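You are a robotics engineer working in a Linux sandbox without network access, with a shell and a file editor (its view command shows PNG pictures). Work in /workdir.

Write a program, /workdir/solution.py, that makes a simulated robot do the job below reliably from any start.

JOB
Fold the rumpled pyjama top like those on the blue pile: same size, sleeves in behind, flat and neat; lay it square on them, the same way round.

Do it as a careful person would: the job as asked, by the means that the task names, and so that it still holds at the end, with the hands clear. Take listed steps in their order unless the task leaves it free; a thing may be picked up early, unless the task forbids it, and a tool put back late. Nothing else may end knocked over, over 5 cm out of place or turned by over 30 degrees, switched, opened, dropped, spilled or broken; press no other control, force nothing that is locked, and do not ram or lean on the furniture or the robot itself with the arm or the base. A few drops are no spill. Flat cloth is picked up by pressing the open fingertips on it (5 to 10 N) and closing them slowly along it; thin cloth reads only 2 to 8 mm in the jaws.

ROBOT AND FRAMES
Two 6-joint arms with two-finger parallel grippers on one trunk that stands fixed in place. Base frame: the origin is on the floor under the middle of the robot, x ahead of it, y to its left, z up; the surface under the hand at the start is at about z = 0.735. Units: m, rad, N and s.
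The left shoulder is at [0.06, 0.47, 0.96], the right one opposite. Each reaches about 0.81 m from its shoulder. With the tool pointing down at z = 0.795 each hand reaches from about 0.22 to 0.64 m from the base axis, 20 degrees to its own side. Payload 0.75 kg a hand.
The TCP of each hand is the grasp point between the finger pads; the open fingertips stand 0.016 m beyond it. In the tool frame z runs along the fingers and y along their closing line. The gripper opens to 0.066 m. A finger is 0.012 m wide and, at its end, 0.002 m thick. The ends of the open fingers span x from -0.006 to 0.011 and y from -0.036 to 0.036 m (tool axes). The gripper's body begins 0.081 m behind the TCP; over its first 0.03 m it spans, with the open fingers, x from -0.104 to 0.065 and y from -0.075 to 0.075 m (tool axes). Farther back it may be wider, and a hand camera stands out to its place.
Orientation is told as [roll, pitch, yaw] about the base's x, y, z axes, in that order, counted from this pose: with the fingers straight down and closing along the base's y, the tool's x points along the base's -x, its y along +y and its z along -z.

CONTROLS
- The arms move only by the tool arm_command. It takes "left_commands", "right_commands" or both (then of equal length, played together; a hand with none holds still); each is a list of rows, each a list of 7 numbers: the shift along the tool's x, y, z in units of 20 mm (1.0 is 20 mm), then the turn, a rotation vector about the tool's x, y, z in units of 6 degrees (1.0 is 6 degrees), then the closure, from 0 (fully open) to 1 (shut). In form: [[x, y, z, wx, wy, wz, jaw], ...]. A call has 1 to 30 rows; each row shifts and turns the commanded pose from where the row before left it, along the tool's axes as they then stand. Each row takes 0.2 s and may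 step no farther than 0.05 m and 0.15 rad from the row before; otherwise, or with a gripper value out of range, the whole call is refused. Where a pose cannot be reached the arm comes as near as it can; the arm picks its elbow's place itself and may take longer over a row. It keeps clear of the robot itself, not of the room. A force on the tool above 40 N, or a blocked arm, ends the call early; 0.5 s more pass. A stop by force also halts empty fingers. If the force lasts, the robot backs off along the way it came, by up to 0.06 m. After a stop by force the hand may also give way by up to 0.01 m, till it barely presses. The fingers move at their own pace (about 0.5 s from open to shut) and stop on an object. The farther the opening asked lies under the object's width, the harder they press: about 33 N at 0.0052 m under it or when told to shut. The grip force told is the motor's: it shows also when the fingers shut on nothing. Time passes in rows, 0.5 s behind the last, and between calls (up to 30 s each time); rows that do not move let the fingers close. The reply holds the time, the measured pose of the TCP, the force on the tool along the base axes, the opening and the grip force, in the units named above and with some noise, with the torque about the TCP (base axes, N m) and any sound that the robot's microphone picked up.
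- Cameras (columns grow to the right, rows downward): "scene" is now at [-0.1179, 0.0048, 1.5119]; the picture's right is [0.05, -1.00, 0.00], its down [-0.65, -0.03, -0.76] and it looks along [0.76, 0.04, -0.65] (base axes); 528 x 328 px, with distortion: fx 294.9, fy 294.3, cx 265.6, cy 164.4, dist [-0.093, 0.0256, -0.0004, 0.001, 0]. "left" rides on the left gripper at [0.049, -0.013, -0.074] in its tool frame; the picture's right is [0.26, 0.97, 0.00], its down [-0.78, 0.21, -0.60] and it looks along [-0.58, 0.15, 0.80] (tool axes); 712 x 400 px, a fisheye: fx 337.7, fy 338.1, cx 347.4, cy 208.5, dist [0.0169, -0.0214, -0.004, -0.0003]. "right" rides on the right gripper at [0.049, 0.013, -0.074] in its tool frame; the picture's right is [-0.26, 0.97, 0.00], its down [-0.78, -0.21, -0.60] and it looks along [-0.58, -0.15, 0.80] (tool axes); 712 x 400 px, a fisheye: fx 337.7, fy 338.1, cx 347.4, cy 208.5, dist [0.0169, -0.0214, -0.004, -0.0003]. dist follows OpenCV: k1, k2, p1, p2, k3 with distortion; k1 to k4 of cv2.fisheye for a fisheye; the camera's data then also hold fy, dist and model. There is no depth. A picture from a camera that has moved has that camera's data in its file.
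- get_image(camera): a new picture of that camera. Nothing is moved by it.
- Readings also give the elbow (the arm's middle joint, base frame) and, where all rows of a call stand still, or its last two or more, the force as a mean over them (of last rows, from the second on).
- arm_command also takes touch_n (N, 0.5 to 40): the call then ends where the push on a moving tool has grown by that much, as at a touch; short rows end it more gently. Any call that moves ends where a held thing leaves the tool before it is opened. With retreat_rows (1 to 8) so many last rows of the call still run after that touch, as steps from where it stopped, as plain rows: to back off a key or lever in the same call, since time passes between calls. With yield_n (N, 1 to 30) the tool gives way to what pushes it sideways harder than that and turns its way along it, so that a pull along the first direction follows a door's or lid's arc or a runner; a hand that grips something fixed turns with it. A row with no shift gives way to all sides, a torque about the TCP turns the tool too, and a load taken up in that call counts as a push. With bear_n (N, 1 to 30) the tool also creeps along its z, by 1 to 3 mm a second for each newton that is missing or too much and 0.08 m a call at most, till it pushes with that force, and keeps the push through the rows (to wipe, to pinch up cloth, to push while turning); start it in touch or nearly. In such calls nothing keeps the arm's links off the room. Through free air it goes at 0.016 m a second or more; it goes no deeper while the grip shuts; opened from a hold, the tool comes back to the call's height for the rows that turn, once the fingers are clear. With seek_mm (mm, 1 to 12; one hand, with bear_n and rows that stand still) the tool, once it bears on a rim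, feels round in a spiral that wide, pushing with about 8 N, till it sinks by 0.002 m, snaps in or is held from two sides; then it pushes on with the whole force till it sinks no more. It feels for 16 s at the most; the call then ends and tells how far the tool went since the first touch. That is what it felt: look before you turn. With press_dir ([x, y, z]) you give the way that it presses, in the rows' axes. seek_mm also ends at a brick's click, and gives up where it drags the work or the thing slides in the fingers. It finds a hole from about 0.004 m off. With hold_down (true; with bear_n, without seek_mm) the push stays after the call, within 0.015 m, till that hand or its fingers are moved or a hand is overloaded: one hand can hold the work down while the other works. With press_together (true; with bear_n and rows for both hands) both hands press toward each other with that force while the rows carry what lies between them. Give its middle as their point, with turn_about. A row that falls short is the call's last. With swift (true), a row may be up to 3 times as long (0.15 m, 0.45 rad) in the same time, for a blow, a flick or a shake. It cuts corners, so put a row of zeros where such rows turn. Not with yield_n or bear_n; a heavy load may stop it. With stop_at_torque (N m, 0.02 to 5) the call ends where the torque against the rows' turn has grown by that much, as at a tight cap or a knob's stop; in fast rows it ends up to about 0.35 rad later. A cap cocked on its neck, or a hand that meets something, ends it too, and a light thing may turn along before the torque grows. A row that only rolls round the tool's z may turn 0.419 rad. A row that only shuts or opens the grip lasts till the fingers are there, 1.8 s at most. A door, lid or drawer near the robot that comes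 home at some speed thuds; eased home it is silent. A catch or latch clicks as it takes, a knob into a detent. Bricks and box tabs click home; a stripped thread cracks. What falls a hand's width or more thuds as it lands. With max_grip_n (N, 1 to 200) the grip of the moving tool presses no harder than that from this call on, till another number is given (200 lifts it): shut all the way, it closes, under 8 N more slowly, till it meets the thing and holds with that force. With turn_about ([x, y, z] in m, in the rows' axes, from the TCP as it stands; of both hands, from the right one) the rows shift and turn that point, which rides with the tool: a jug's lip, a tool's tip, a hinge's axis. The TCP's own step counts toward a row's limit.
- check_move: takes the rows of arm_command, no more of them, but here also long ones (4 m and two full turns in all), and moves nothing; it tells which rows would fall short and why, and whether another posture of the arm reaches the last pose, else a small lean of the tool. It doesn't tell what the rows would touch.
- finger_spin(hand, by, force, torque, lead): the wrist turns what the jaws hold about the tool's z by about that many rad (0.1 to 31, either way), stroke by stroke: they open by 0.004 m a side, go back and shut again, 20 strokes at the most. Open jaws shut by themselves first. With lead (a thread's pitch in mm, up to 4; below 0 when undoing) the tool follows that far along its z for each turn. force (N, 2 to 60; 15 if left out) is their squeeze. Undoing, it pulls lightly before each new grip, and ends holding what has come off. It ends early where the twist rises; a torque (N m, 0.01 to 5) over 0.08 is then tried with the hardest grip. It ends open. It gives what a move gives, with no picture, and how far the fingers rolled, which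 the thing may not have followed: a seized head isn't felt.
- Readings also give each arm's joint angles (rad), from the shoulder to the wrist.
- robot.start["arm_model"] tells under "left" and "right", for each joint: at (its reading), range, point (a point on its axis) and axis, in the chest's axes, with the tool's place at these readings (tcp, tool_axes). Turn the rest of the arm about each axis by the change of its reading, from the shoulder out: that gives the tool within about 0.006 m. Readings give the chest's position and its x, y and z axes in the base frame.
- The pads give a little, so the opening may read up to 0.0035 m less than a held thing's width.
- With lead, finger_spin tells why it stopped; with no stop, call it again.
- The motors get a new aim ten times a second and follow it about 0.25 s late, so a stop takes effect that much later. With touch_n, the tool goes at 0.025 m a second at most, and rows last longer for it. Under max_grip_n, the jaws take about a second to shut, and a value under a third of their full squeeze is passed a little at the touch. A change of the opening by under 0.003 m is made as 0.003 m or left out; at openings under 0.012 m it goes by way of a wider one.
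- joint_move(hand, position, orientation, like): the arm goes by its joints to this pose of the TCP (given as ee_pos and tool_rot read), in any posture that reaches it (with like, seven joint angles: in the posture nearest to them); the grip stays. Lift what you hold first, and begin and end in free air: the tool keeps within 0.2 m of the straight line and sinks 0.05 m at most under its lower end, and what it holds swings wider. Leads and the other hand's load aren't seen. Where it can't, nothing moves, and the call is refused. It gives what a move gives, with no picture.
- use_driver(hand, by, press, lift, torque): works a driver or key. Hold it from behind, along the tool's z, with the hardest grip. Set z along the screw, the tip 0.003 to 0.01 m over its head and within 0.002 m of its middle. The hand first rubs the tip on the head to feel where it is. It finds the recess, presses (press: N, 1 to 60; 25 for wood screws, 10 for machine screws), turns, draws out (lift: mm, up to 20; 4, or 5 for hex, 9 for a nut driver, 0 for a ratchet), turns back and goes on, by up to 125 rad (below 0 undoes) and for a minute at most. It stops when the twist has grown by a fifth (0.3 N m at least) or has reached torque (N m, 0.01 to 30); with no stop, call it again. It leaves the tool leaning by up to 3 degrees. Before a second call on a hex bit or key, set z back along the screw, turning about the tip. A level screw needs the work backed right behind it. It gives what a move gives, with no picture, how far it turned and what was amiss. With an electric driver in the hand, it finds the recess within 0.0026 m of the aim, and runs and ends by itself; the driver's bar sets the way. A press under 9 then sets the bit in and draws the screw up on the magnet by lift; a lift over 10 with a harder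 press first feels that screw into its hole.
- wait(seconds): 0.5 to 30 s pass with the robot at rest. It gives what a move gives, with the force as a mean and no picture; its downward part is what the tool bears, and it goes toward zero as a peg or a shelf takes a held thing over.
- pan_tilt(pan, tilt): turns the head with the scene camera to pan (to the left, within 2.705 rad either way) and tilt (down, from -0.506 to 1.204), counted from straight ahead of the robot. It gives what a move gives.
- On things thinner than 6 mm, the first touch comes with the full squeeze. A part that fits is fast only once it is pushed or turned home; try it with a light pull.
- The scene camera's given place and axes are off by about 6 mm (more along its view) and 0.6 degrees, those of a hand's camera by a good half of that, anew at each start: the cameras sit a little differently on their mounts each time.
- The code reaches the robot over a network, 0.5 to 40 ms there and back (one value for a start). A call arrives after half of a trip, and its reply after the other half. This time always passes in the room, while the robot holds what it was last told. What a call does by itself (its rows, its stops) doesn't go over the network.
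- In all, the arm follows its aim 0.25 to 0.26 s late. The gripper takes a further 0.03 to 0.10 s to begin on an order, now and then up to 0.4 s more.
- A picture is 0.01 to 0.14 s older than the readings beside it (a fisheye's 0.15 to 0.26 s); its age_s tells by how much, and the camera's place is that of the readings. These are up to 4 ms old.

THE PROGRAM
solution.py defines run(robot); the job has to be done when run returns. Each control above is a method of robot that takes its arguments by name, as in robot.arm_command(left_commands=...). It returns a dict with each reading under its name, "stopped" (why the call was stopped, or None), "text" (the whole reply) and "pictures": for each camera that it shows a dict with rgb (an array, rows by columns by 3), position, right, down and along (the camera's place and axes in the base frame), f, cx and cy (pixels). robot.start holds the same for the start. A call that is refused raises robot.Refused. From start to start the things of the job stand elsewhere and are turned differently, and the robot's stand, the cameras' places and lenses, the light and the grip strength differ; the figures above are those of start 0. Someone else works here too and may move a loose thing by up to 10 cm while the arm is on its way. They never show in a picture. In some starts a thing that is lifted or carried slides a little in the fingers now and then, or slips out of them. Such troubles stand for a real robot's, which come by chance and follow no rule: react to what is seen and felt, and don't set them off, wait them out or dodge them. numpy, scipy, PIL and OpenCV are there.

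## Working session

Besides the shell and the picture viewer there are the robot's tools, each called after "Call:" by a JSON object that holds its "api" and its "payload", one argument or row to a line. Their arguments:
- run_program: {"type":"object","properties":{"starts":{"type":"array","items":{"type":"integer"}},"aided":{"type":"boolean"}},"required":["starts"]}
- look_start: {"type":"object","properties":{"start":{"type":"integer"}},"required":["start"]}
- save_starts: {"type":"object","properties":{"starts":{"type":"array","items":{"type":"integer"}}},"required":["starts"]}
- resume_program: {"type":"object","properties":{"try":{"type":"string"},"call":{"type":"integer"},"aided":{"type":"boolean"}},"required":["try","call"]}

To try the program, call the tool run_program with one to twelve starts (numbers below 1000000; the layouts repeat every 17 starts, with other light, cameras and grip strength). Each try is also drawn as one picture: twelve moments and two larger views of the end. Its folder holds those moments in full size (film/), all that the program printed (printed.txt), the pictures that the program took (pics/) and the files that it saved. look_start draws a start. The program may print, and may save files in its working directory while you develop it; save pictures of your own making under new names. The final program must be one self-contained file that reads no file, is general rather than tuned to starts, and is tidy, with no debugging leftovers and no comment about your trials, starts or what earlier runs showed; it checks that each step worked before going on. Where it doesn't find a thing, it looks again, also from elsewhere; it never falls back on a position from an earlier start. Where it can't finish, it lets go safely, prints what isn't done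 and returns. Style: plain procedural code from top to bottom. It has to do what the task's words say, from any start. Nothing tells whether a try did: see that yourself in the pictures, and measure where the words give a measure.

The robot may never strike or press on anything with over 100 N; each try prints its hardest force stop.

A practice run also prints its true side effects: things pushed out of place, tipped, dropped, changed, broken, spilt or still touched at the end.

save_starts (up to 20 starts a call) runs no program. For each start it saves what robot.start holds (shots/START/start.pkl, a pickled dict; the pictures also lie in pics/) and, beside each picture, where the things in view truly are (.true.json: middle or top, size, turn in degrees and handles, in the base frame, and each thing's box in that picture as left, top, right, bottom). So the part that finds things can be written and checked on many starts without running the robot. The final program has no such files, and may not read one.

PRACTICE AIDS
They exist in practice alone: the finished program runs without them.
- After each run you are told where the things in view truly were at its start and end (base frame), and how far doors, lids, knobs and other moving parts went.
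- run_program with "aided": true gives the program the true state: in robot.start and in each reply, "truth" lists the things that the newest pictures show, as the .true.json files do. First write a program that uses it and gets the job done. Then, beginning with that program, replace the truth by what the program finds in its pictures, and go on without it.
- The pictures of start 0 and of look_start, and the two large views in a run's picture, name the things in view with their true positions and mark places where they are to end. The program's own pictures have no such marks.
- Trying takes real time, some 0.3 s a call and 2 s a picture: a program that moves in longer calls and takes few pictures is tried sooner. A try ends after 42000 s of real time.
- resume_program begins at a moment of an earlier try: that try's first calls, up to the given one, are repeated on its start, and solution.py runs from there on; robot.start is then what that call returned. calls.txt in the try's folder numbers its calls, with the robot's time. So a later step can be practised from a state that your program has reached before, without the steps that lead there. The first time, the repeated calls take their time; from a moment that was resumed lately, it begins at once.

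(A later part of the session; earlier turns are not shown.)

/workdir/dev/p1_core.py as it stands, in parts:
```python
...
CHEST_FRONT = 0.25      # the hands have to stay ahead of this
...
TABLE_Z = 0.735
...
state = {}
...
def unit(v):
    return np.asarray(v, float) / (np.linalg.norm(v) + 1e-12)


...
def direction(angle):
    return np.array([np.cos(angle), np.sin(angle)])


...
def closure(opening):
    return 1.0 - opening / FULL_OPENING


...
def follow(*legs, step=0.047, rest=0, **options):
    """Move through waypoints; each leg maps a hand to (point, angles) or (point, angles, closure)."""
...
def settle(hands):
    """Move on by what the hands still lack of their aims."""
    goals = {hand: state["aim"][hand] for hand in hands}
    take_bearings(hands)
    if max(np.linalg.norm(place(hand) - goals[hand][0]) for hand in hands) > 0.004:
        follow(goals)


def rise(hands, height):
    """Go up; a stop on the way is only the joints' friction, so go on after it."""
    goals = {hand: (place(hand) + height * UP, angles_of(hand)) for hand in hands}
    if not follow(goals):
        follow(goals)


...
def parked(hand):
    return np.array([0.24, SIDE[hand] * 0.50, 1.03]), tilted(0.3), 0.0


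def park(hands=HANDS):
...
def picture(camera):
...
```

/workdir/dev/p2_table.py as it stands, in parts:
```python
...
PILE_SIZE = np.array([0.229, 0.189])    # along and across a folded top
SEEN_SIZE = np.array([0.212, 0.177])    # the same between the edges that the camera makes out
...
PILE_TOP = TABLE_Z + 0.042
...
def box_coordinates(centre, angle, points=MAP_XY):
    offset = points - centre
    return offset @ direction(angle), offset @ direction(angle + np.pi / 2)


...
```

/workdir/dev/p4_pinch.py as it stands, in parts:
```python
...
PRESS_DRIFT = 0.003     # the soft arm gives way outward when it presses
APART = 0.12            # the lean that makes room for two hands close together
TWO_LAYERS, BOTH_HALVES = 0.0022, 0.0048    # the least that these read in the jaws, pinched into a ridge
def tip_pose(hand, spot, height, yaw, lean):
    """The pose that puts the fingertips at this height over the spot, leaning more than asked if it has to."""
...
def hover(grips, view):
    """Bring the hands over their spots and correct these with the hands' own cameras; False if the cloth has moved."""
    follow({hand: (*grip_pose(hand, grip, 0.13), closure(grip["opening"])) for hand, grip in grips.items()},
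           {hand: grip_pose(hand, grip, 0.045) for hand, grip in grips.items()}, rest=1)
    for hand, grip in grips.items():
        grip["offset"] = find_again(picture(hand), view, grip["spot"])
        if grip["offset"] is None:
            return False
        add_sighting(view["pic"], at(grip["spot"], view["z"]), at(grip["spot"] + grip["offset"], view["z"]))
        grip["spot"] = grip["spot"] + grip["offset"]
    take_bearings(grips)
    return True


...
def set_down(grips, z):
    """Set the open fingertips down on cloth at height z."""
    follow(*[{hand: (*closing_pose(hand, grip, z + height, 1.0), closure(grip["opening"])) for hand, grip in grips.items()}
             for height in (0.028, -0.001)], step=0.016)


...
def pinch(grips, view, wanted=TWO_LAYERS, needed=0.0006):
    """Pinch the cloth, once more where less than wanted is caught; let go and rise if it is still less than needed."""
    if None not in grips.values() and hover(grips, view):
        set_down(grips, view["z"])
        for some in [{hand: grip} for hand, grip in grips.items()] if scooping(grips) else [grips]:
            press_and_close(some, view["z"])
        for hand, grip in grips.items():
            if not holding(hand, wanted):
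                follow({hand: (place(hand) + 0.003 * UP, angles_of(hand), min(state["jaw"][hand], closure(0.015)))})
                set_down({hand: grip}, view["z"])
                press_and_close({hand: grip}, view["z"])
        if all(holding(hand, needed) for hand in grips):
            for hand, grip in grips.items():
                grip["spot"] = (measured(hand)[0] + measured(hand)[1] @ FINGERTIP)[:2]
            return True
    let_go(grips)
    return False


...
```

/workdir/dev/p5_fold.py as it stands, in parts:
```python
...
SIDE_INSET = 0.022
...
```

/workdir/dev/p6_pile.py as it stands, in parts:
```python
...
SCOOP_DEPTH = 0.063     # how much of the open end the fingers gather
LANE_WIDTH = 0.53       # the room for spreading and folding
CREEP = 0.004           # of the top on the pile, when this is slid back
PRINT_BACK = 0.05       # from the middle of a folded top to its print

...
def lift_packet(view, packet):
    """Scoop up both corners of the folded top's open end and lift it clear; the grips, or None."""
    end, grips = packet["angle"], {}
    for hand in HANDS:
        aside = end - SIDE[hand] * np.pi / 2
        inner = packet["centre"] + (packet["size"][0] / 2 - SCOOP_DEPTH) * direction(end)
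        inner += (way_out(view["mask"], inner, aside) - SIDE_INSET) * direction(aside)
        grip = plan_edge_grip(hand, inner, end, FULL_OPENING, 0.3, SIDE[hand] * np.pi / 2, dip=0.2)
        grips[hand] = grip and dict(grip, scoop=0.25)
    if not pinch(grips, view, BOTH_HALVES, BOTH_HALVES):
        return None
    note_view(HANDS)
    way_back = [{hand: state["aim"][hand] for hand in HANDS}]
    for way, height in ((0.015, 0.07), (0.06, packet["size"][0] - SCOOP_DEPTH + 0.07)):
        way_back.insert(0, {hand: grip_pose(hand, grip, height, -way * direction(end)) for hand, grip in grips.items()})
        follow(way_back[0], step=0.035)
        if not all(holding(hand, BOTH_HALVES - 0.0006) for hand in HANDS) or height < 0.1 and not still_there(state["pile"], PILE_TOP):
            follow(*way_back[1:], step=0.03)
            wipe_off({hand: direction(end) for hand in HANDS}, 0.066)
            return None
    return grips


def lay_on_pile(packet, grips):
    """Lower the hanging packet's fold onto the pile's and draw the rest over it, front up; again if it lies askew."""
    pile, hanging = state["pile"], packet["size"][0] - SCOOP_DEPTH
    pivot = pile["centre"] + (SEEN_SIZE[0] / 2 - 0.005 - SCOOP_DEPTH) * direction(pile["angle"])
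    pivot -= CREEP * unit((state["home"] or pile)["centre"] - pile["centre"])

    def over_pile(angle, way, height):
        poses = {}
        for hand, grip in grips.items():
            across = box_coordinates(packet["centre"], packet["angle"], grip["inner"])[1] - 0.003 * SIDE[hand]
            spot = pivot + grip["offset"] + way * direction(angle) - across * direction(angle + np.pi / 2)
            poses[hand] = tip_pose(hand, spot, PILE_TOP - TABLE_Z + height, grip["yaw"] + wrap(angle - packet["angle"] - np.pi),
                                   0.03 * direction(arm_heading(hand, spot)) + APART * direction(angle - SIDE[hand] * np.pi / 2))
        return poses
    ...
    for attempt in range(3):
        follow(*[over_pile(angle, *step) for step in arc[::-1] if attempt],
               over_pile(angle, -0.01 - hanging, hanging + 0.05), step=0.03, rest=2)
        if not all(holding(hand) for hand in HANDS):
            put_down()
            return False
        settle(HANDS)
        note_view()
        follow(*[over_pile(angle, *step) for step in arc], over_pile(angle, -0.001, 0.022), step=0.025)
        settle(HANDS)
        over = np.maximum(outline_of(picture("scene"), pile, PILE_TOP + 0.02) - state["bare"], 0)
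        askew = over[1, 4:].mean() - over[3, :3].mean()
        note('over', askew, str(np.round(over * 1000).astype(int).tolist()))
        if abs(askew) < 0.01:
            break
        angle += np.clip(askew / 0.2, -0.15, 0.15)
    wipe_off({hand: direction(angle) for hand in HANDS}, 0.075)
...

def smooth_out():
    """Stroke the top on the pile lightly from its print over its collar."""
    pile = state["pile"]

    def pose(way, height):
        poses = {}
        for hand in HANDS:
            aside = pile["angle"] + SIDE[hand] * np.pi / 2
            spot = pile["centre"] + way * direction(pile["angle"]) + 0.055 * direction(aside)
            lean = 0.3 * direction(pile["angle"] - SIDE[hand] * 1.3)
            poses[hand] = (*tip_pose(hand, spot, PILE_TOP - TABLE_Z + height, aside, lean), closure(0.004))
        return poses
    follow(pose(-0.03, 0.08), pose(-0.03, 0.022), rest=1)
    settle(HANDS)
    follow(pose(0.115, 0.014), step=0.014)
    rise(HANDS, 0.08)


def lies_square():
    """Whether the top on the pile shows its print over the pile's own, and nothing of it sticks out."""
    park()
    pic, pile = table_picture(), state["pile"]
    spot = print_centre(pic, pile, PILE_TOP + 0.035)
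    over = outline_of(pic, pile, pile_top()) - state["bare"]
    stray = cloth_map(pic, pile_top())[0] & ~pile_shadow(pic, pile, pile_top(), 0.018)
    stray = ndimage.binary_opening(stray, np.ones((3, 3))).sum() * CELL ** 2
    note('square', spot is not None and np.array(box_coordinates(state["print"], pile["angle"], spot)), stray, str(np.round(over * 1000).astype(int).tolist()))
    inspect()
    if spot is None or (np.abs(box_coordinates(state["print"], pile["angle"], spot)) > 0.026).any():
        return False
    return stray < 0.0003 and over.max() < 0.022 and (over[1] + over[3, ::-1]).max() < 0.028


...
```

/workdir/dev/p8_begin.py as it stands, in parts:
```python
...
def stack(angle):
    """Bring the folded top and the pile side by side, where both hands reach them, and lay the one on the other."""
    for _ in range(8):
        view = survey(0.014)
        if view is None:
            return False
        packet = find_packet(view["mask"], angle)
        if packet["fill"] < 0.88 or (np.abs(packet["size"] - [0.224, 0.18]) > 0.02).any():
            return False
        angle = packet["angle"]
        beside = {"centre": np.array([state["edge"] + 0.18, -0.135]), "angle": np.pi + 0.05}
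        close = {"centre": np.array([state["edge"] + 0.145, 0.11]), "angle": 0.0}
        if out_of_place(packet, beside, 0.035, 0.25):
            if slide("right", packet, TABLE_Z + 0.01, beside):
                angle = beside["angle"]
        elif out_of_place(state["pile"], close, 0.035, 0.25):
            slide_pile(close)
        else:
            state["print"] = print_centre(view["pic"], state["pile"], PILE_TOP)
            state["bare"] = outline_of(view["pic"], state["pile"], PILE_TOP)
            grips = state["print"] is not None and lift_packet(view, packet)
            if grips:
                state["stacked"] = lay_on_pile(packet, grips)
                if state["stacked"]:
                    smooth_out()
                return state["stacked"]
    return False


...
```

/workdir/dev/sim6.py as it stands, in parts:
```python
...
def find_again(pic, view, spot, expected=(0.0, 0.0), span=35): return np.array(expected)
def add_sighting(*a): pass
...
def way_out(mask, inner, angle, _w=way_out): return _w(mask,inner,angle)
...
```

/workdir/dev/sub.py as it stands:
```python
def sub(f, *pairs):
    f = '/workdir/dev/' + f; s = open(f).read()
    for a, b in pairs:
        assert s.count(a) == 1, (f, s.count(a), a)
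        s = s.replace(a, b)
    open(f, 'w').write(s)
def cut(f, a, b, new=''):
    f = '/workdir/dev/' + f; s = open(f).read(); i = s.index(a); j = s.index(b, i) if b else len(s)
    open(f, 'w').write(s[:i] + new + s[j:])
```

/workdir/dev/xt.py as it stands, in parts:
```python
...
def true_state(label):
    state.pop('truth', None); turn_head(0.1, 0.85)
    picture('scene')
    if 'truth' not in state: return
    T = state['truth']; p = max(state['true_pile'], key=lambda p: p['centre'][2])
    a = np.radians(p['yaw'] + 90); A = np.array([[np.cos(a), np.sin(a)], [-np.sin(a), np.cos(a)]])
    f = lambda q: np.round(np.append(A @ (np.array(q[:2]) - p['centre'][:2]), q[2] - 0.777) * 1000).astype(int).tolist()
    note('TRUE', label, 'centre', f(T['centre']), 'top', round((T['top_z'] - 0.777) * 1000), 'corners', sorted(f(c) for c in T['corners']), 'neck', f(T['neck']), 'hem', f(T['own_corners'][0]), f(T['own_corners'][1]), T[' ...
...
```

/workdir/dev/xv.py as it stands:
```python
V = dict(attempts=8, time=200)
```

```bash
cd /workdir/dev; awk '$1>=128 && $1<=147 || $1>=186 && $1<=312' ../runs/044_start72/log.txt | grep -v " pile {\| fine {\|pic \[\|bare" | sed -E 's/\(<pic>.*\) ->/->/; s/\(<\(380.*\) ->/->/' | cut -c1-250
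```

```text
 128.4  1164   #83 19  l[0.245 0.497 1.036] e[ 5. -3.  6.] F[ 3. -1. -8.] w65.0 q4=-0.0 r[ 0.24  -0.498  1.032] e[0. 2. 2.] F[ 3.  1. -9.] w65.9 q4=-0.0
 128.4  1165 fit 0.83 [ 0.407 -0.221] -88 [0.998 1.01 ] hem-1:1.0 hem1:0.8 nec-1:1.0 nec1:1.0 sho-1:1.0 sho1:1.0 sid-1:1.0 sid1:1.0 lane [-0.22   0.269] mount [ 0.004  0.009  0.002 -0.002  0.002  0.001]
 128.4  1165 widths [0.188 0.176 0.171 0.168 0.156] [0.088 0.1  ]
 134.0  1169   #85 21  l[0.444 0.197 0.791] e[ 0.  4. -5.] F[ 3. -0.  4.] w49.0 q4=0.1 r[0.317 0.171 0.787] e[ 2. -3. -6.] F[ -5. -19.   7.] w49.9 q4=-0.5
 134.0  1170 < find_again -> [-0.005 -0.004]
 134.0  1170 < find_again -> [-0.011  0.035]
 136.1  1180   #88 7  l[0.436 0.191 0.753] e[-1. -0.  0.] F[ 3. -1.  8.] w49.3 q4=0.1 r[0.301 0.21  0.762] e[-1.  7. 13.] F[0. 7. 7.] w49.9 q4=-0.7
 139.0  1215   #89 11  l[0.435 0.188 0.752] e[-1. -3.  1.] F[ 2. -0. 11.] w21.8 q4=0.1 r[0.309 0.214 0.763] e[ 5.  9. 16.] F[ -1. -14.  16.] w21.1 q4=-0.6 !! right hand out of reach, approached as far as the arm can: row 9 (row 9: joint 2 at its end 
 144.5  1320   #90 1  l[0.435 0.186 0.752] e[-0. -2.  0.] F[-4.  2. 12.] w7.4 q4=0.1 r[0.311 0.213 0.763] e[ 2. -0.  0.] F[3. 9. 9.] w4.2 q4=-0.7
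 144.5  1320 < pinch ({left:{spot:[0.433 0.185], yaw:0.037, lean:[ 0.004 -0.1  ], out:[-0.037  0.999], dip:0.100, opening:0.050, cost:0.000, inner:[0.442 0.167], offset:[- -> True
 186.4  1620   #114 12  l[0.241 0.498 1.022] e[ 1. -2. -8.] F[ 8. -1.  2.] w65.9 q4=0.0 r[ 0.241 -0.501  1.031] e[ 1. -1.  1.] F[ 4.  1. -9.] w65.9 q4=-0.0
 186.4  1621 < find_packet -> {centre:[ 0.494 -0.137], angle:3.139, size:[0.221 0.19 ], fill:0.978}
 191.5  1624   #116 19  l[ 0.408 -0.054  0.79 ] e[-2.  6. -4.] F[ 2. -4.  4.] w65.9 q4=-0.0 r[ 0.406 -0.218  0.793] e[-4. -2. -3.] F[4. 2. 5.] w65.9 q4=-0.0
 191.5  1625 < find_again -> [ 0.003 -0.001]
 191.5  1626 < find_again -> [-0.003  0.003]
 192.9  1636   #119 3  l[ 0.414 -0.06   0.758] e[ 2. -2.  1.] F[-11.  18.   5.] w65.9 q4=-0.0 r[ 0.405 -0.216  0.758] e[-0. -1.  0.] F[-1. -2.  9.] w65.9 q4=-0.1
 196.2  1697   #120 14  l[ 0.45  -0.07   0.755] e[  9. -11.   6.] F[ 0. -1. 11.] w8.3 q4=-0.4
 199.7  1775   #121 14  r[ 0.435 -0.212  0.757] e[1. 2. 7.] F[-8. -6. 15.] w4.5 q4=-0.7
 200.4  1793   #122 1  r[ 0.438 -0.211  0.759] e[ 3.  2. -1.] F[ 6.  2. -4.] w14.1 q4=-0.7
 201.9  1829   #123 5  r[ 0.406 -0.212  0.758] e[1. 3. 0.] F[-10.  -8.  21.] w65.9 q4=-0.1
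 205.3  1905   #124 14  r[ 0.438 -0.208  0.757] e[3. 6. 7.] F[-9. -6. 14.] w4.2 q4=-0.8
 207.5  1949   #125 1  l[ 0.452 -0.07   0.756] e[ 10. -11.   1.] F[ 2. -4.  0.] w33.0 q4=-0.4 r[ 0.447 -0.208  0.762] e[12.  5.  5.] F[ 2. -2. 11.] w31.0 q4=-0.8
 208.8  1970   #126 4  l[ 0.446 -0.061  0.827] e[  4.  -2. -18.] F[ 0. -0. -7.] w33.3 q4=-0.3 r[ 0.437 -0.209  0.841] e[ 2.  5. -6.] F[-2. -1. -8.] w33.0 q4=-0.4
 208.8  1970 < pinch ({left:{spot:[ 0.417 -0.067], yaw:1.568, lean:[ 0.199 -0.26 ], out:[-1.     0.002], dip:0.200, opening:0.066, cost:0.068, inner:[ 0.447 -0.066], scoop -> False
 208.8  1970 < lift_packet ({pic:<pic>, mask:<(380, 581)>, print:<(380, 581)>, hidden:<(380, 581)>, z:0.743}, {centre:[ 0.494 -0.137], angle:3.139, size:[0.221 0.19 ], fill:0.97 -> None
 212.6  1977   #127 16  l[0.242 0.496 1.015] e[  2.  -4. -15.] F[ 3. -1. -8.] w63.7 q4=-0.0 r[ 0.241 -0.497  1.025] e[ 1.  3. -5.] F[ 4.  2. -8.] w64.0 q4=-0.0
 212.6  1978 < find_packet -> {centre:[ 0.522 -0.137], angle:3.261, size:[0.214 0.19 ], fill:0.953}
 216.7  1985   #129 15  r[ 0.519 -0.139  0.766] e[-4. -4. -7.] F[-5. -4.  4.] w64.0 q4=0.0
 219.3  2030   #131 10  r[ 0.467 -0.134  0.759] e[ 10.  -1. -14.] F[18.  8. 17.] w64.3 q4=-0.0
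 220.7  2047   #132 4  r[ 0.456 -0.133  0.855] e[ -1.  -0. -14.] F[-2. -2. -8.] w64.0 q4=0.0
 220.7  2047 < slide (right, {centre:[ 0.522 -0.137], angle:3.261, size:[0.214 0.19 ], fill:0.953}, 0.745, {centre:[ 0.47  -0.135], angle:3.192}) -> True
 223.6  2049   #133 12  l[0.242 0.5   1.03 ] e[ 2. -0. -0.] F[ 1. -2. -7.] w63.7 q4=-0.0 r[ 0.239 -0.501  1.02 ] e[ -1.  -1. -10.] F[ 5.  2. -6.] w64.0 q4=0.0
 223.6  2050 < find_packet -> {centre:[ 0.461 -0.135], angle:3.104, size:[0.214 0.19 ], fill:0.958}
 228.5  2053   #135 18  l[ 0.379 -0.051  0.789] e[-4.  1. -6.] F[-3.  4.  3.] w63.7 q4=-0.1 r[ 0.378 -0.21   0.791] e[-0. -1. -4.] F[4. 2. 5.] w64.0 q4=-0.1
 228.5  2054 < find_again -> [0.005 0.001]
 228.5  2055 < find_again -> [-0.007  0.004]
 229.8  2061   #138 3  l[ 0.387 -0.051  0.761] e[-0. -2.  3.] F[ 2. -3.  4.] w63.7 q4=-0.1 r[ 0.369 -0.208  0.758] e[ 0. -1.  0.] F[4. 2. 5.] w64.0 q4=-0.1
 233.7  2126   #139 14  l[ 0.419 -0.057  0.755] e[ 3. -6.  5.] F[-0. -2. 10.] w8.0 q4=-0.4
 237.2  2192   #140 15  r[ 0.399 -0.205  0.753] e[0. 2. 3.] F[-9. -6. 16.] w4.5 q4=-1.0
 238.5  2219   #141 1  r[ 0.401 -0.205  0.756] e[ 2.  2. -0.] F[ 4.  2. -5.] w15.0 q4=-0.9
 240.0  2255   #142 5  r[ 0.368 -0.207  0.758] e[-1.  0.  0.] F[-14. -12.  22.] w65.9 q4=-0.1
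 243.6  2334   #143 15  r[ 0.403 -0.202  0.753] e[4. 5. 3.] F[-8. -5. 14.] w4.5 q4=-1.0
 245.3  2359   #144 1  l[ 0.423 -0.057  0.757] e[ 7. -6.  3.] F[2. 0. 3.] w32.6 q4=-0.4 r[ 0.41  -0.2    0.759] e[12.  6.  5.] F[ 2. -1. 12.] w32.0 q4=-1.0
 246.7  2375   #145 4  l[ 0.419 -0.053  0.834] e[  2.  -2. -11.] F[-1.  1. -6.] w33.0 q4=-0.4 r[ 0.402 -0.205  0.838] e[ 3.  2. -6.] F[-1. -2. -9.] w33.3 q4=-0.5
 246.7  2375 < pinch ({left:{spot:[ 0.392 -0.056], yaw:1.534, lean:[ 0.195 -0.127], out:[-0.999  0.037], dip:0.200, opening:0.066, cost:0.014, inner:[ 0.42  -0.058], scoop -> False
 246.7  2375 < lift_packet ({pic:<pic>, mask:<(380, 581)>, print:<(380, 581)>, hidden:<(380, 581)>, z:0.743}, {centre:[ 0.461 -0.135], angle:3.104, size:[0.214 0.19 ], fill:0.95 -> None
 250.4  2380   #146 16  l[0.242 0.499 1.024] e[ 2. -1. -6.] F[ 2. -1. -6.] w64.0 q4=-0.0 r[ 0.244 -0.499  1.026] e[ 5.  1. -4.] F[ 3.  2. -8.] w65.9 q4=-0.0
 250.4  2382 < find_packet -> {centre:[ 0.484 -0.133], angle:3.139, size:[0.212 0.19 ], fill:0.969}
 255.4  2385   #148 18  l[ 0.405 -0.049  0.787] e[ 1.  2. -8.] F[ 4. -5.  5.] w64.0 q4=-0.1 r[ 0.4   -0.214  0.793] e[-4. -2. -2.] F[5. 2. 6.] w65.9 q4=-0.1
 255.4  2386 < find_again -> [ 0.004 -0.001]
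 255.4  2387 < find_again -> [-0.005  0.002]
 256.8  2392   #151 3  l[ 0.406 -0.052  0.76 ] e[-1. -3.  3.] F[-4.  6.  3.] w64.0 q4=-0.1 r[ 0.397 -0.212  0.757] e[ 0. -0.  0.] F[ 0. -1. 13.] w65.9 q4=-0.1
 260.2  2438   #152 14  l[ 0.44  -0.058  0.753] e[ 3. -8.  4.] F[-3.  4. 11.] w7.4 q4=-0.4
 264.1  2497   #153 14  r[ 0.427 -0.207  0.756] e[1. 4. 6.] F[-10.  -7.  15.] w4.5 q4=-0.8
 265.1  2514   #154 1  r[ 0.428 -0.207  0.757] e[ 1.  4. -2.] F[ 3.  4. -6.] w14.7 q4=-0.7
 266.6  2536   #155 5  r[ 0.398 -0.211  0.757] e[1. 1. 0.] F[-10.  -8.  24.] w65.9 q4=-0.1
 270.5  2592   #156 14  r[ 0.431 -0.203  0.755] e[5. 7. 6.] F[-7. -4. 14.] w4.2 q4=-0.8
 272.7  2626   #157 1  l[ 0.445 -0.058  0.757] e[ 9. -7.  4.] F[ 4. -2.  2.] w33.0 q4=-0.4 r[ 0.438 -0.204  0.76 ] e[11.  6.  4.] F[ 2. -3. 11.] w31.4 q4=-0.8
 274.2  2639   #158 4  l[ 0.439 -0.053  0.833] e[  3.  -3. -10.] F[ 4. -7. -7.] w33.3 q4=-0.3 r[ 0.429 -0.209  0.838] e[ 3.  2. -7.] F[ 0.  1. -8.] w33.3 q4=-0.4
 274.2  2639 < pinch ({left:{spot:[ 0.412 -0.057], yaw:1.568, lean:[ 0.2  -0.18], out:[-1.     0.002], dip:0.200, opening:0.066, cost:0.032, inner:[ 0.441 -0.056], scoop:0 -> False
 274.2  2639 < lift_packet ({pic:<pic>, mask:<(380, 581)>, print:<(380, 581)>, hidden:<(380, 581)>, z:0.743}, {centre:[ 0.484 -0.133], angle:3.139, size:[0.212 0.19 ], fill:0.96 -> None
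 278.0  2643   #159 16  l[0.242 0.497 1.018] e[  2.  -3. -12.] F[ 3. -1. -7.] w65.9 q4=-0.0 r[ 0.243 -0.498  1.024] e[ 3.  2. -6.] F[ 4.  2. -8.] w65.9 q4=-0.0
 278.0  2644 < find_packet -> {centre:[ 0.509 -0.133], angle:3.174, size:[0.211 0.191], fill:0.950}
 282.0  2649   #161 14  r[ 0.507 -0.135  0.77 ] e[-4. -3. -3.] F[6. 4. 5.] w65.9 q4=0.0
 284.4  2681   #163 9  r[ 0.466 -0.135  0.759] e[ 10.  -1. -14.] F[17. 10. 15.] w65.9 q4=-0.0
 285.7  2695   #164 4  r[ 0.456 -0.135  0.856] e[ -0.  -1. -13.] F[-2. -1. -8.] w65.9 q4=0.0
 285.7  2695 < slide (right, {centre:[ 0.509 -0.133], angle:3.174, size:[0.211 0.191], fill:0.950}, 0.745, {centre:[ 0.47  -0.135], angle:3.192}) -> True
 288.7  2697   #165 12  l[0.239 0.5   1.032] e[-1. -0.  2.] F[ 4. -0. -8.] w65.9 q4=-0.0 r[ 0.24  -0.502  1.02 ] e[  0.  -2. -10.] F[ 5.  2. -6.] w65.9 q4=0.0
 288.7  2698 < find_packet -> {centre:[ 0.459 -0.134], angle:3.192, size:[0.212 0.191], fill:0.949}
 293.6  2701   #167 18  l[ 0.376 -0.055  0.791] e[-0. -0. -4.] F[ 1. -0.  4.] w65.9 q4=-0.1 r[ 0.38  -0.216  0.79 ] e[-4.  1. -5.] F[5. 2. 6.] w65.9 q4=-0.0
 293.6  2702 < find_again -> [ 0.004 -0.002]
 293.6  2703 < find_again -> [-0.003  0.   ]
 294.9  2707   #170 3  l[ 0.376 -0.056  0.759] e[-2. -2.  2.] F[ 2. -4.  5.] w65.9 q4=-0.1 r[ 0.377 -0.218  0.758] e[-1.  0.  1.] F[2. 1. 6.] w65.9 q4=-0.1
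 298.3  2741   #171 14  l[ 0.407 -0.06   0.752] e[-0. -5.  3.] F[-7. 12. 13.] w8.3 q4=-0.4
 301.6  2782   #172 14  r[ 0.405 -0.217  0.755] e[-3. -2.  5.] F[-10.  -7.  15.] w4.2 q4=-0.7
 302.9  2801   #173 1  r[ 0.406 -0.217  0.756] e[-2. -2. -2.] F[-0. -2. -7.] w15.0 q4=-0.6
 304.4  2822   #174 5  r[ 0.374 -0.219  0.757] e[-4. -1. -0.] F[-8. -6. 14.] w65.6 q4=-0.0
 308.3  2881   #175 14  r[ 0.407 -0.211  0.755] e[-1.  4.  5.] F[-12.  -7.  18.] w4.2 q4=-0.7
 309.2  2892   #176 1  l[ 0.417 -0.06   0.758] e[ 9. -5.  5.] F[  8. -10.  10.] w32.0 q4=-0.4 r[ 0.415 -0.211  0.759] e[7. 3. 4.] F[ 1. -3. 11.] w31.4 q4=-0.7
 310.8  2909   #177 4  l[ 0.408 -0.058  0.834] e[ 0. -2. -8.] F[-1.  1. -7.] w33.3 q4=-0.4 r[ 0.411 -0.211  0.842] e[ 3.  3. -4.] F[ 0. -1. -9.] w33.0 q4=-0.4
 310.8  2909 < pinch ({left:{spot:[ 0.383 -0.061], yaw:1.561, lean:[ 0.199 -0.122], out:[-1.    0.01], dip:0.200, opening:0.066, cost:0.018, inner:[ 0.412 -0.06 ], scoop:0 -> False
 310.8  2909 < lift_packet ({pic:<pic>, mask:<(380, 581)>, print:<(380, 581)>, hidden:<(380, 581)>, z:0.743}, {centre:[ 0.459 -0.134], angle:3.192, size:[0.212 0.191], fill:0.94 -> None
 310.8  2910 TRUE laid centre [6, -233, -30] top -4 corners [[-97, -153, -33], [-85, -320, -24], [93, -324, -32], [111, -153, -34]] neck [-102, -229, -40] hem [-73, -174, -27] [-87, -241, -39] 0.27
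```

```bash
cd /workdir/dev; grep "pic \[" ../runs/044_start72/log.txt | awk '$1>=128 && $1<=230 {print $1,$5}' | tr '\n' ' '; cat raw.py; cat two.py
```

```text
128.4 ['100_scene'] 134.0 ['102_left'] 134.0 ['103_right'] 148.4 ['110_scene'] 151.6 ['113_scene'] 152.7 ['115_scene'] 152.7 ['116_left'] 152.7 ['117_right'] 159.9 ['121_scene'] 164.8 ['123_scene'] 174.3 ['128_scene'] 177.3 ['130_scene'] 186.4 ['134_scene'] 191.5 ['136_left'] 191.5 ['137_right'] 212.6 ['149_scene'] 216.7 ['151_scene'] 223.6 ['155_scene'] 228.5 ['157_left'] 228.5 ['158_right'] # raw.py RUN:START:n,n ... : hand pictures at full size (turned upright), scene pictures as top views of the pile
exec(open('/workdir/dev/tst.py').read())
ims=[]
for arg in sys.argv[1:]:
    r,s,ns=arg.split(':')
    for n in ns.split(','):
        f=glob.glob(f'/workdir/runs/{int(r):03d}_start{s}/pics/{int(n):03d}_*.png')[0]; p=load(f)
        im=top_view(p,z=0.787,x=(0.26,0.56),y=(-0.15,0.38),cell=0.00075) if 'scene' in f else np.clip(p['rgb'][::-1,::-1]*min(2.4,205/np.percentile(p['rgb'],85)),0,255).astype(np.uint8)
        im=np.ascontiguousarray(im); cv2.putText(im,f'{r}/{s} {n}',(3,14),0,0.45,(255,0,0)); ims.append(im)
sheet(ims,2)
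# two.py RUN:START:n,n,n RUN:START:n,n ... : like look.py over several runs
exec(open('/workdir/dev/tst.py').read())
Z = int(os.environ.get('Z', 400)); C = eval(os.environ.get('C', '(0.42,-0.03)')); half = int(os.environ.get('H', 105)); ims = []
for arg in sys.argv[1:]:
    r, s, ns = arg.split(':'); run = f'/workdir/runs/{int(r):03d}_start{s}'
    for n in ns.split(','):
        f = glob.glob(f'{run}/pics/{int(n):03d}_*.png')[0] if n != 'L' else sorted(glob.glob(f'{run}/pics/*scene.png'), key=lambda x: int(os.path.basename(x).split('_')[0]))[-1]
        k = os.path.basename(f)[:-4]
        p = load(f); im = np.clip(p['rgb'] * min(2.2, 205 / np.percentile(p['rgb'], 85)), 0, 255).astype(np.uint8)
        if 'scene' in k:
            hv = int(half * 0.62); c = project(p, np.array([*C, 0.76])); x0, y0 = int(np.clip(c[0] - half, 0, 528 - 2 * half)), int(np.clip(c[1] - hv, 0, 328 - 2 * hv))
            sc = Z / (2 * half); im = cv2.resize(im[y0:y0 + 2 * hv, x0:x0 + 2 * half], None, fx=sc, fy=sc, interpolation=cv2.INTER_CUBIC)
        else: im = cv2.resize(np.ascontiguousarray(im[::-1, ::-1][:, 33:679]), (Z, int(Z * 0.62)), interpolation=cv2.INTER_AREA)
        cv2.putText(im, f'{r}/{s} {k}', (3, 14), 0, 0.45, (255, 0, 0)); ims.append(im)
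sheet(ims, int(os.environ.get('COLS', 4)))
```

```bash
cd /workdir/dev; H=70 C="(0.45,-0.03)" Z=520 COLS=3 python3 two.py 44:72:100,103,110,115,117,121,134,136,137,149,155,158
```

```text
(1288, 1560, 3)
```

View /workdir/pics/a.png

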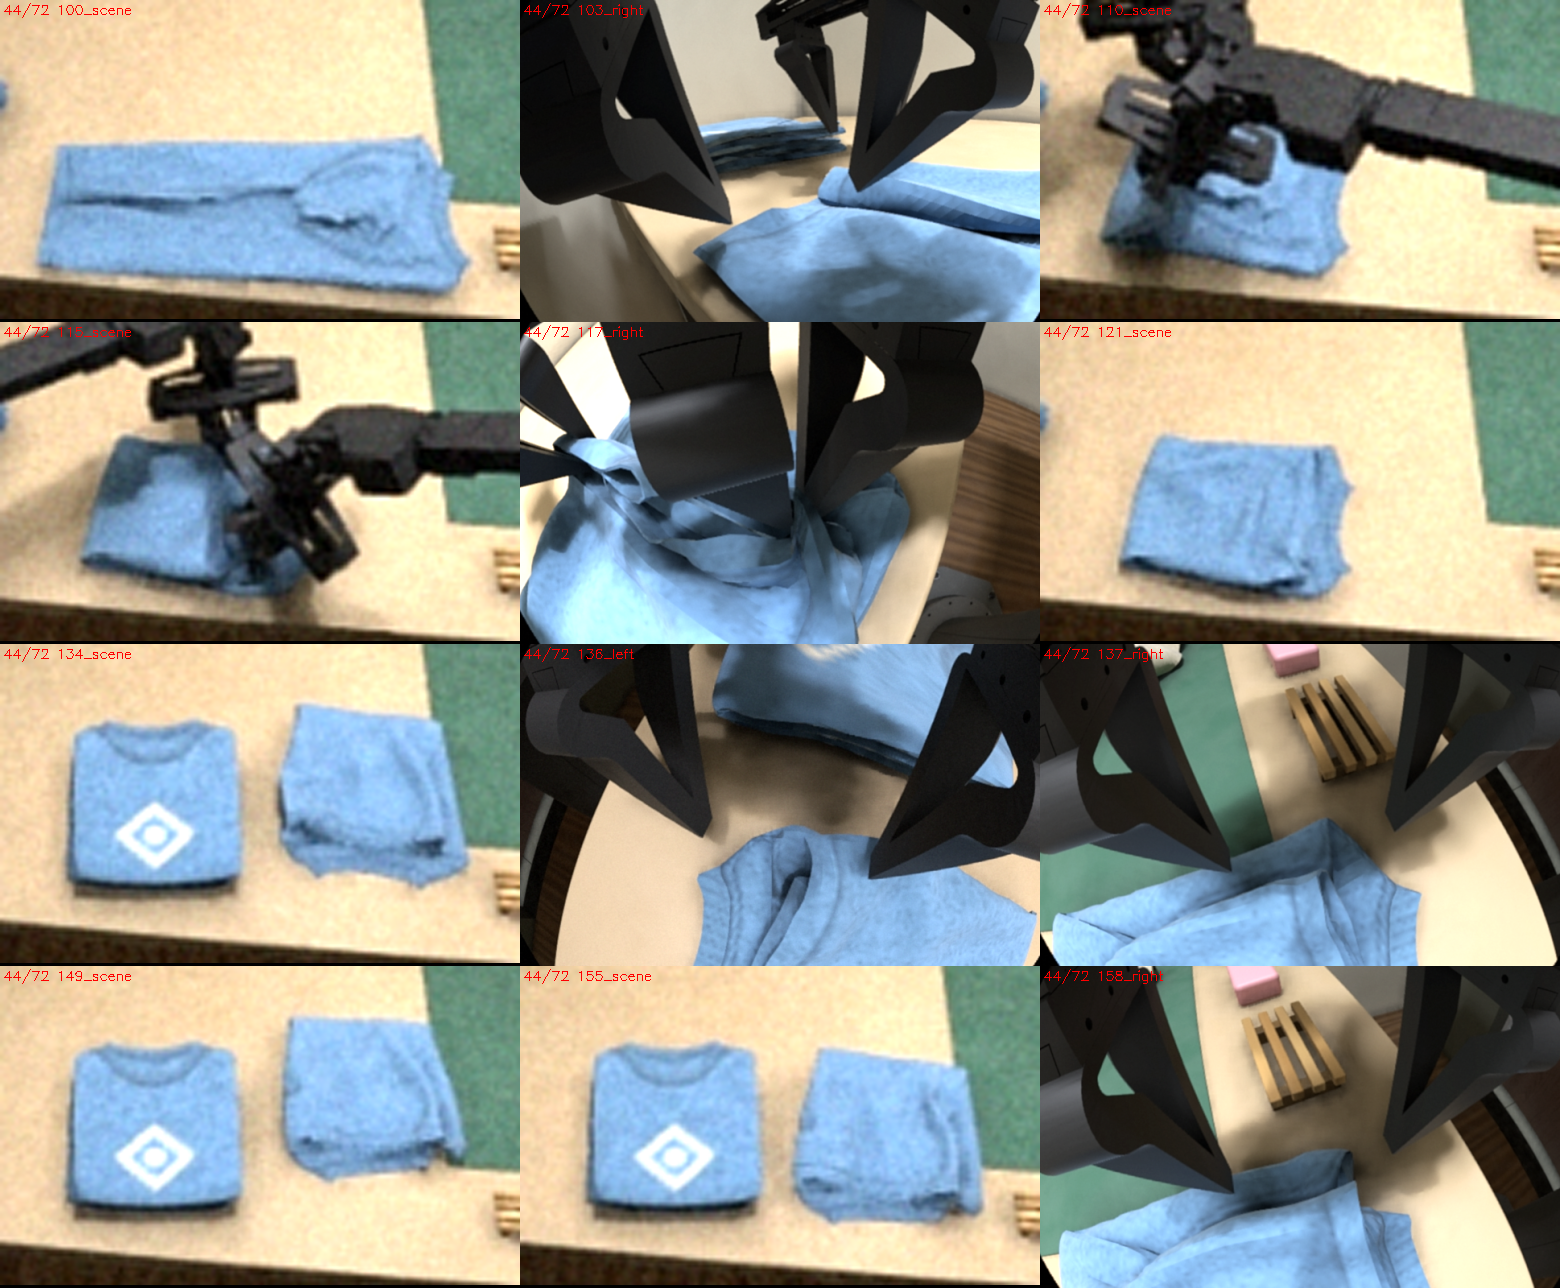

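```bash
cd /workdir/dev; python3 - <<'EOF'
import glob,re,numpy as np
np.set_printoptions(precision=3,suppress=True,linewidth=200)
for f in sorted(glob.glob('../runs/04[014]_*/log.txt')):
    L=open(f).read().split('\n')
    for i,l in enumerate(L):
        if ' widths ' in l:
            blk=L[i:i+22]
            fa=[re.search(r'(\[[^\]]*\])\) -> (.*)',x).groups() for x in blk if '< find_again' in x and ', 70)' not in x][:2]
            if len(fa)<2: continue
            cm=[x for x in blk if re.search(r'#\d+ \d+ ',x)]
            g=lambda x: re.search(r' r(\[.*?\]) e(\[.*?\]).*?w([\d.]+)',x).groups()
            lw=[re.search(r' l\[.*?w([\d.]+)',x) for x in cm[2:5]]
            try: print(f[8:19],'L',fa[0][1],'R',fa[1],'| hov',g(cm[0])[1],'down',g(cm[1])[:2],'w',[g(x)[2] for x in cm[2:5]],'lw',[m and m.group(1) for m in lw])
            except Exception as e: print(f,e)
EOF
```

```text
040_start36 L [ 0.006 -0.007] R ('[0.312 0.15 ]', '[-0.003  0.014]') | hov [-0. -2. -6.] down ('[0.305 0.16  0.761]', '[1. 3. 9.]') w ['5.3', '4.6', '4.6'] lw ['4.9', '4.8', '4.8']
040_start36 L [ 0.003 -0.007] R ('[0.316 0.147]', '[-0.004  0.01 ]') | hov [-2. -3. -5.] down ('[0.308 0.154 0.76 ]', '[2. 4. 8.]') w ['4.2', '3.8', '3.7'] lw ['3.8', '3.7', '3.7']
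../runs/040_start39/log.txt 'NoneType' object has no attribute 'groups'
040_start39 L [-0.003  0.011] R ('[ 0.475 -0.202]', '[-0.005  0.001]') | hov [-0. -2.  0.] down ('[ 0.468 -0.199  0.753]', '[1. 1. 0.]') w ['6.5', '5.1', '5.1'] lw ['4.8', '4.1', '4.1']
040_start43 L [0.009 0.006] R ('[0.315 0.143]', '[0.002 0.002]') | hov [-0. -3. -6.] down ('[0.312 0.141 0.756]', '[1. 3. 4.]') w ['5.2', '4.4', '4.4'] lw ['6.7', '4.4', '4.8']
040_start46 L [-0.006 -0.002] R ('[0.326 0.153]', '[-0.003 -0.005]') | hov [ 1. -2. -5.] down ('[0.317 0.142 0.755]', '[0. 1. 3.]') w ['3.7', '3.7', '3.4'] lw ['8.5', '5.8', '5.8']
041_start51 L [-0.004 -0.003] R ('[0.333 0.151]', '[ 0.001 -0.003]') | hov [-1. -4. -8.] down ('[0.325 0.145 0.758]', '[-2.  5.  7.]') w ['4.8', '4.2', '4.2'] lw ['4.4', '4.4', '4.4']
041_start54 L [-0.009  0.002] R ('[0.314 0.155]', '[ 0.011 -0.011]') | hov [-0. -4. -6.] down ('[0.318 0.138 0.752]', '[-2.  2.  0.]') w ['4.6', '4.3', '4.2'] lw ['6.7', '5.2', '5.2']
041_start55 L [-0.003 -0.003] R ('[0.306 0.183]', '[-0.008  0.031]') | hov [ -1.  -6. -11.] down ('[0.292 0.21  0.762]', '[ 2.  6. 13.]') w ['48.9', '2.1', '15.0'] lw ['49.8', '3.9', None]
041_start56 L [ 0.003 -0.004] R ('[0.32  0.148]', '[-0.011  0.032]') | hov [ 2. -4. -5.] down ('[0.305 0.173 0.762]', '[ 2.  1. 11.]') w ['5.5', '2.9', '2.9'] lw ['7.0', '4.4', '4.4']
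041_start63 L [-0.001  0.002] R ('[0.321 0.133]', '[-0.002 -0.001]') | hov [ 2. -3. -6.] down ('[0.313 0.128 0.755]', '[-0.  1.  3.]') w ['4.8', '4.2', '4.2'] lw ['3.4', '3.2', '3.2']
044_start69 L [0.002 0.002] R ('[0.317 0.143]', '[0.    0.003]') | hov [-1. -3. -7.] down ('[0.312 0.143 0.758]', '[1. 4. 6.]') w ['5.2', '4.6', '4.3'] lw ['6.4', '4.3', '4.3']
044_start72 L [-0.005 -0.004] R ('[0.321 0.182]', '[-0.011  0.035]') | hov [ 2. -3. -6.] down ('[0.301 0.21  0.762]', '[-1.  7. 13.]') w ['21.1', '4.2', '3.8'] lw ['21.8', '7.4', '7.0']
044_start74 L [ 0.004 -0.004] R ('[0.343 0.147]', '[0.   0.01]') | hov [-1. -2. -3.] down ('[0.336 0.152 0.756]', '[-0.  2.  4.]') w ['5.3', '4.6', '4.6'] lw ['4.8', '4.3', '4.3']
044_start76 L [-0.01  -0.003] R ('[0.315 0.155]', '[-0.002  0.007]') | hov [-1. -2. -6.] down ('[0.308 0.157 0.758]', '[1. 2. 6.]') w ['5.0', '4.3', '4.3'] lw ['4.0', '3.6', '3.6']
044_start78 L [0.001 0.001] R ('[0.322 0.148]', '[ 0.004 -0.003]') | hov [ 2. -4. -6.] down ('[0.32  0.139 0.754]', '[-1.  1.  2.]') w ['5.1', '4.4', '4.4'] lw ['7.5', '4.4', '4.4']
044_start79 L [ 0.004 -0.003] R ('[0.315 0.144]', '[-0.001  0.022]') | hov [ 5. -3. -8.] down ('[0.307 0.161 0.76 ]', '[-1.  2.  9.]') w ['4.5', '4.0', '4.0'] lw ['8.5', '6.3', '6.3']
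```

```bash
cd /workdir/dev; cat > offs.py <<'EOF'
import glob,re,sys,numpy as np
np.set_printoptions(precision=1,suppress=True,linewidth=200)
A=lambda s: np.array([float(x) for x in s.strip('[]').split()])
D=[]
for f in sorted(glob.glob(f'/workdir/runs/{sys.argv[1]}_*/log.txt')):
    L=open(f).read().split('\n')
    for i,l in enumerate(L):
        m=re.search(r'< find_again .*(\[[^\]]*\])\) -> (\[.*\])',l)
        if not m or ', 70)' in l: continue
        h=re.search(r'_(left|right)',L[i-1]).group(1); spot,off=A(m.group(1)),A(m.group(2))
        nx=next((x for x in L[i:i+6] if re.search(r'#\d+ \d+ ',x)),None); g=nx and re.search(r' '+h[0]+r'(\[.*?\]) e(\[.*?\])',nx)
        if not g or A(g.group(1))[2]>0.775: continue
        d=spot-[0.06,0.47 if h=='left' else -0.47]; r=np.linalg.norm(d); u=d/r
        D.append((h=='right',r,1000*off@u,1000*(u[0]*off[1]-u[1]*off[0]),A(g.group(2))[2]))
D=np.array(D)
for h in (0,1):
  for lo,hi in ((0,0.5),(0.5,0.56),(0.56,0.6),(0.6,0.63),(0.63,0.66),(0.66,0.8)):
    S=D[(D[:,0]==h)&(D[:,1]>lo)&(D[:,1]<=hi)]
    if len(S)>2: print('LR'[h],lo,hi,len(S),'mean',S[:,2:].mean(0),'sd',S[:,2:].std(0),'corr',np.corrcoef(S[:,2],S[:,4])[0,1].round(2))
EOF
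python3 offs.py '04[014]'
```

```text
L 0 0.5 12 mean [ 0.5 -1.7  1.6] sd [4.6 4.6 1.2] corr 0.77
L 0.5 0.56 44 mean [-1.   1.4  1.6] sd [4.5 5.5 2. ] corr 0.3
L 0.56 0.6 8 mean [-2.5  0.6  1.6] sd [5.6 4.7 1.1] corr 0.56
L 0.6 0.63 17 mean [0.  0.5 1.7] sd [5.4 5.9 1.2] corr 0.01
L 0.63 0.66 4 mean [0.4 1.3 2.2] sd [2.4 3.4 2.6] corr -0.18
R 0 0.5 44 mean [-2.1 -0.2  1.1] sd [5.1 6.1 1.1] corr 0.11
R 0.5 0.56 8 mean [-3.2 -0.1  1. ] sd [4.4 4.4 0.5] corr -0.24
R 0.56 0.6 7 mean [2.9 0.6 2.1] sd [4.5 2.7 2. ] corr -0.55
R 0.6 0.63 18 mean [-1.4  0.3  2.4] sd [6.1 4.5 1.7] corr 0.17
R 0.63 0.66 15 mean [3.7 2.2 5.1] sd [9.8 7.6 2.7] corr 0.67
R 0.66 0.8 18 mean [9.  5.7 6.8] sd [10.9 10.1  3.6] corr 0.9
```

```bash
cd /workdir/dev; cat > /tmp/e.py <<'EOF'
from sub import *
cut('p4_pinch.py','''    for hand, grip in grips.items():
        grip["offset"] = find_again''','''        add_sighting(view''','''    offsets = {hand: find_again(picture(hand), view, grip["spot"]) for hand, grip in grips.items()}
    if any(offset is None for offset in offsets.values()):
        return False
    steep = [hand for hand, grip in grips.items() if np.linalg.norm(grip["lean"]) < 0.38]      # a shallow view counts for less
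    for hand, grip in grips.items():
        grip["offset"] = offsets[hand] if hand in steep else 0.3 * offsets[hand] + 0.6 * sum(offsets[other] for other in steep)
''')
sub('p4_pinch.py',
('APART = 0.12 ','APART = 0.18 '),
('''                set_down({hand: grip}, view["z"])
''','''                if "inward" in grip:
                    grip.update(spot=grip["spot"] + grip["inward"], inner=grip["inner"] + grip["inward"])
                set_down({hand: grip}, view["z"])
'''))
sub('p6_pile.py',
('''    pivot -= CREEP * unit((state["home"] or pile)["centre"] - pile["centre"])
''',''),
('''CREEP = 0.004           # of the top on the pile, when this is slid back
''',''),
('(SEEN_SIZE[0] / 2 - 0.005 - SCOOP_DEPTH)','(PILE_SIZE[0] / 2 - SCOOP_DEPTH)'),
('over_pile(angle, -0.001, 0.022)','over_pile(angle, -0.002, 0.024)'),
('inner += (way_out(view["mask"], inner, aside) - SIDE_INSET) * direction(aside)','inner += min(way_out(view["mask"], inner, aside) - SIDE_INSET, 0.063) * direction(aside)'),
('dict(grip, scoop=0.25)','dict(grip, scoop=0.25, inward=-0.014 * direction(aside))'),
('(np.abs(box_coordinates(state["print"], pile["angle"], spot)) > 0.026).any()','(np.abs(box_coordinates(state["print"], pile["angle"], spot)) > 0.023).any()'),
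('PILE_TOP + 0.035)','PILE_TOP + 0.04)'))
cut('p6_pile.py','def smooth_out():','def lies_square','''def smooth_out():
    """Stroke lightly over the collar of the top on the pile, in case it has stayed up."""
    pile = state["pile"]
    along = direction(pile["angle"])

    def pose(way, height):
        return {"left": (*tip_pose("left", pile["centre"] + way * along, PILE_TOP - TABLE_Z + height, pile["angle"], 0.15 * along), closure(0.05))}
    follow({**pose(0.0, 0.1), "right": parked("right")}, pose(0.0, 0.03), rest=1)
    settle(["left"])
    follow(pose(0.115, 0.021), step=0.016)
    rise(["left"], 0.08)


''')
sub('p8_begin.py',
('np.array([state["edge"] + 0.145, 0.11])','np.array([max(state["edge"] + 0.128, CHEST_FRONT + 0.14), 0.11])'),
('''                    smooth_out()
''','''                    true_state('wiped')
                    smooth_out()
'''))
sub('p6_pile.py',('''    follow({**pose(0.0, 0.1), "right": parked("right")}, pose(0.0, 0.03), rest=1)
''','''    park(["right"])
    follow(pose(0.0, 0.1), pose(0.0, 0.03), rest=1)
'''))
EOF
PYTHONPATH=. python3 /tmp/e.py; ./build.sh xt.py xv.py; python3 undef.py; python3 sim6.py | tail -3
```

```text
unused ['side_view', 'ticket']
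    {'left': (-3, np.float64(0.1), [0.488, 0.16]), 'right': (65, np.float64(0.81), [0.385, 0.153])} 0.3 0.41 0 -93 True [28 27 26  1 -6 -6 -7 -5 13]
    {'left': (0, np.float64(0.1), [0.468, 0.132]), 'right': (62, np.float64(0.63), [0.366, 0.141])} 0.3 0.41 -0.03 -90 True [ 19  18  17 -13   0   5  12  45  45]
    {'left': (0, np.float64(0.1), [0.474, 0.172]), 'right': (73, np.float64(0.81), [0.358, 0.169])} 0.3 0.41 0.01 -90 True [39 37 37  4  6  6  5  5 28]
```

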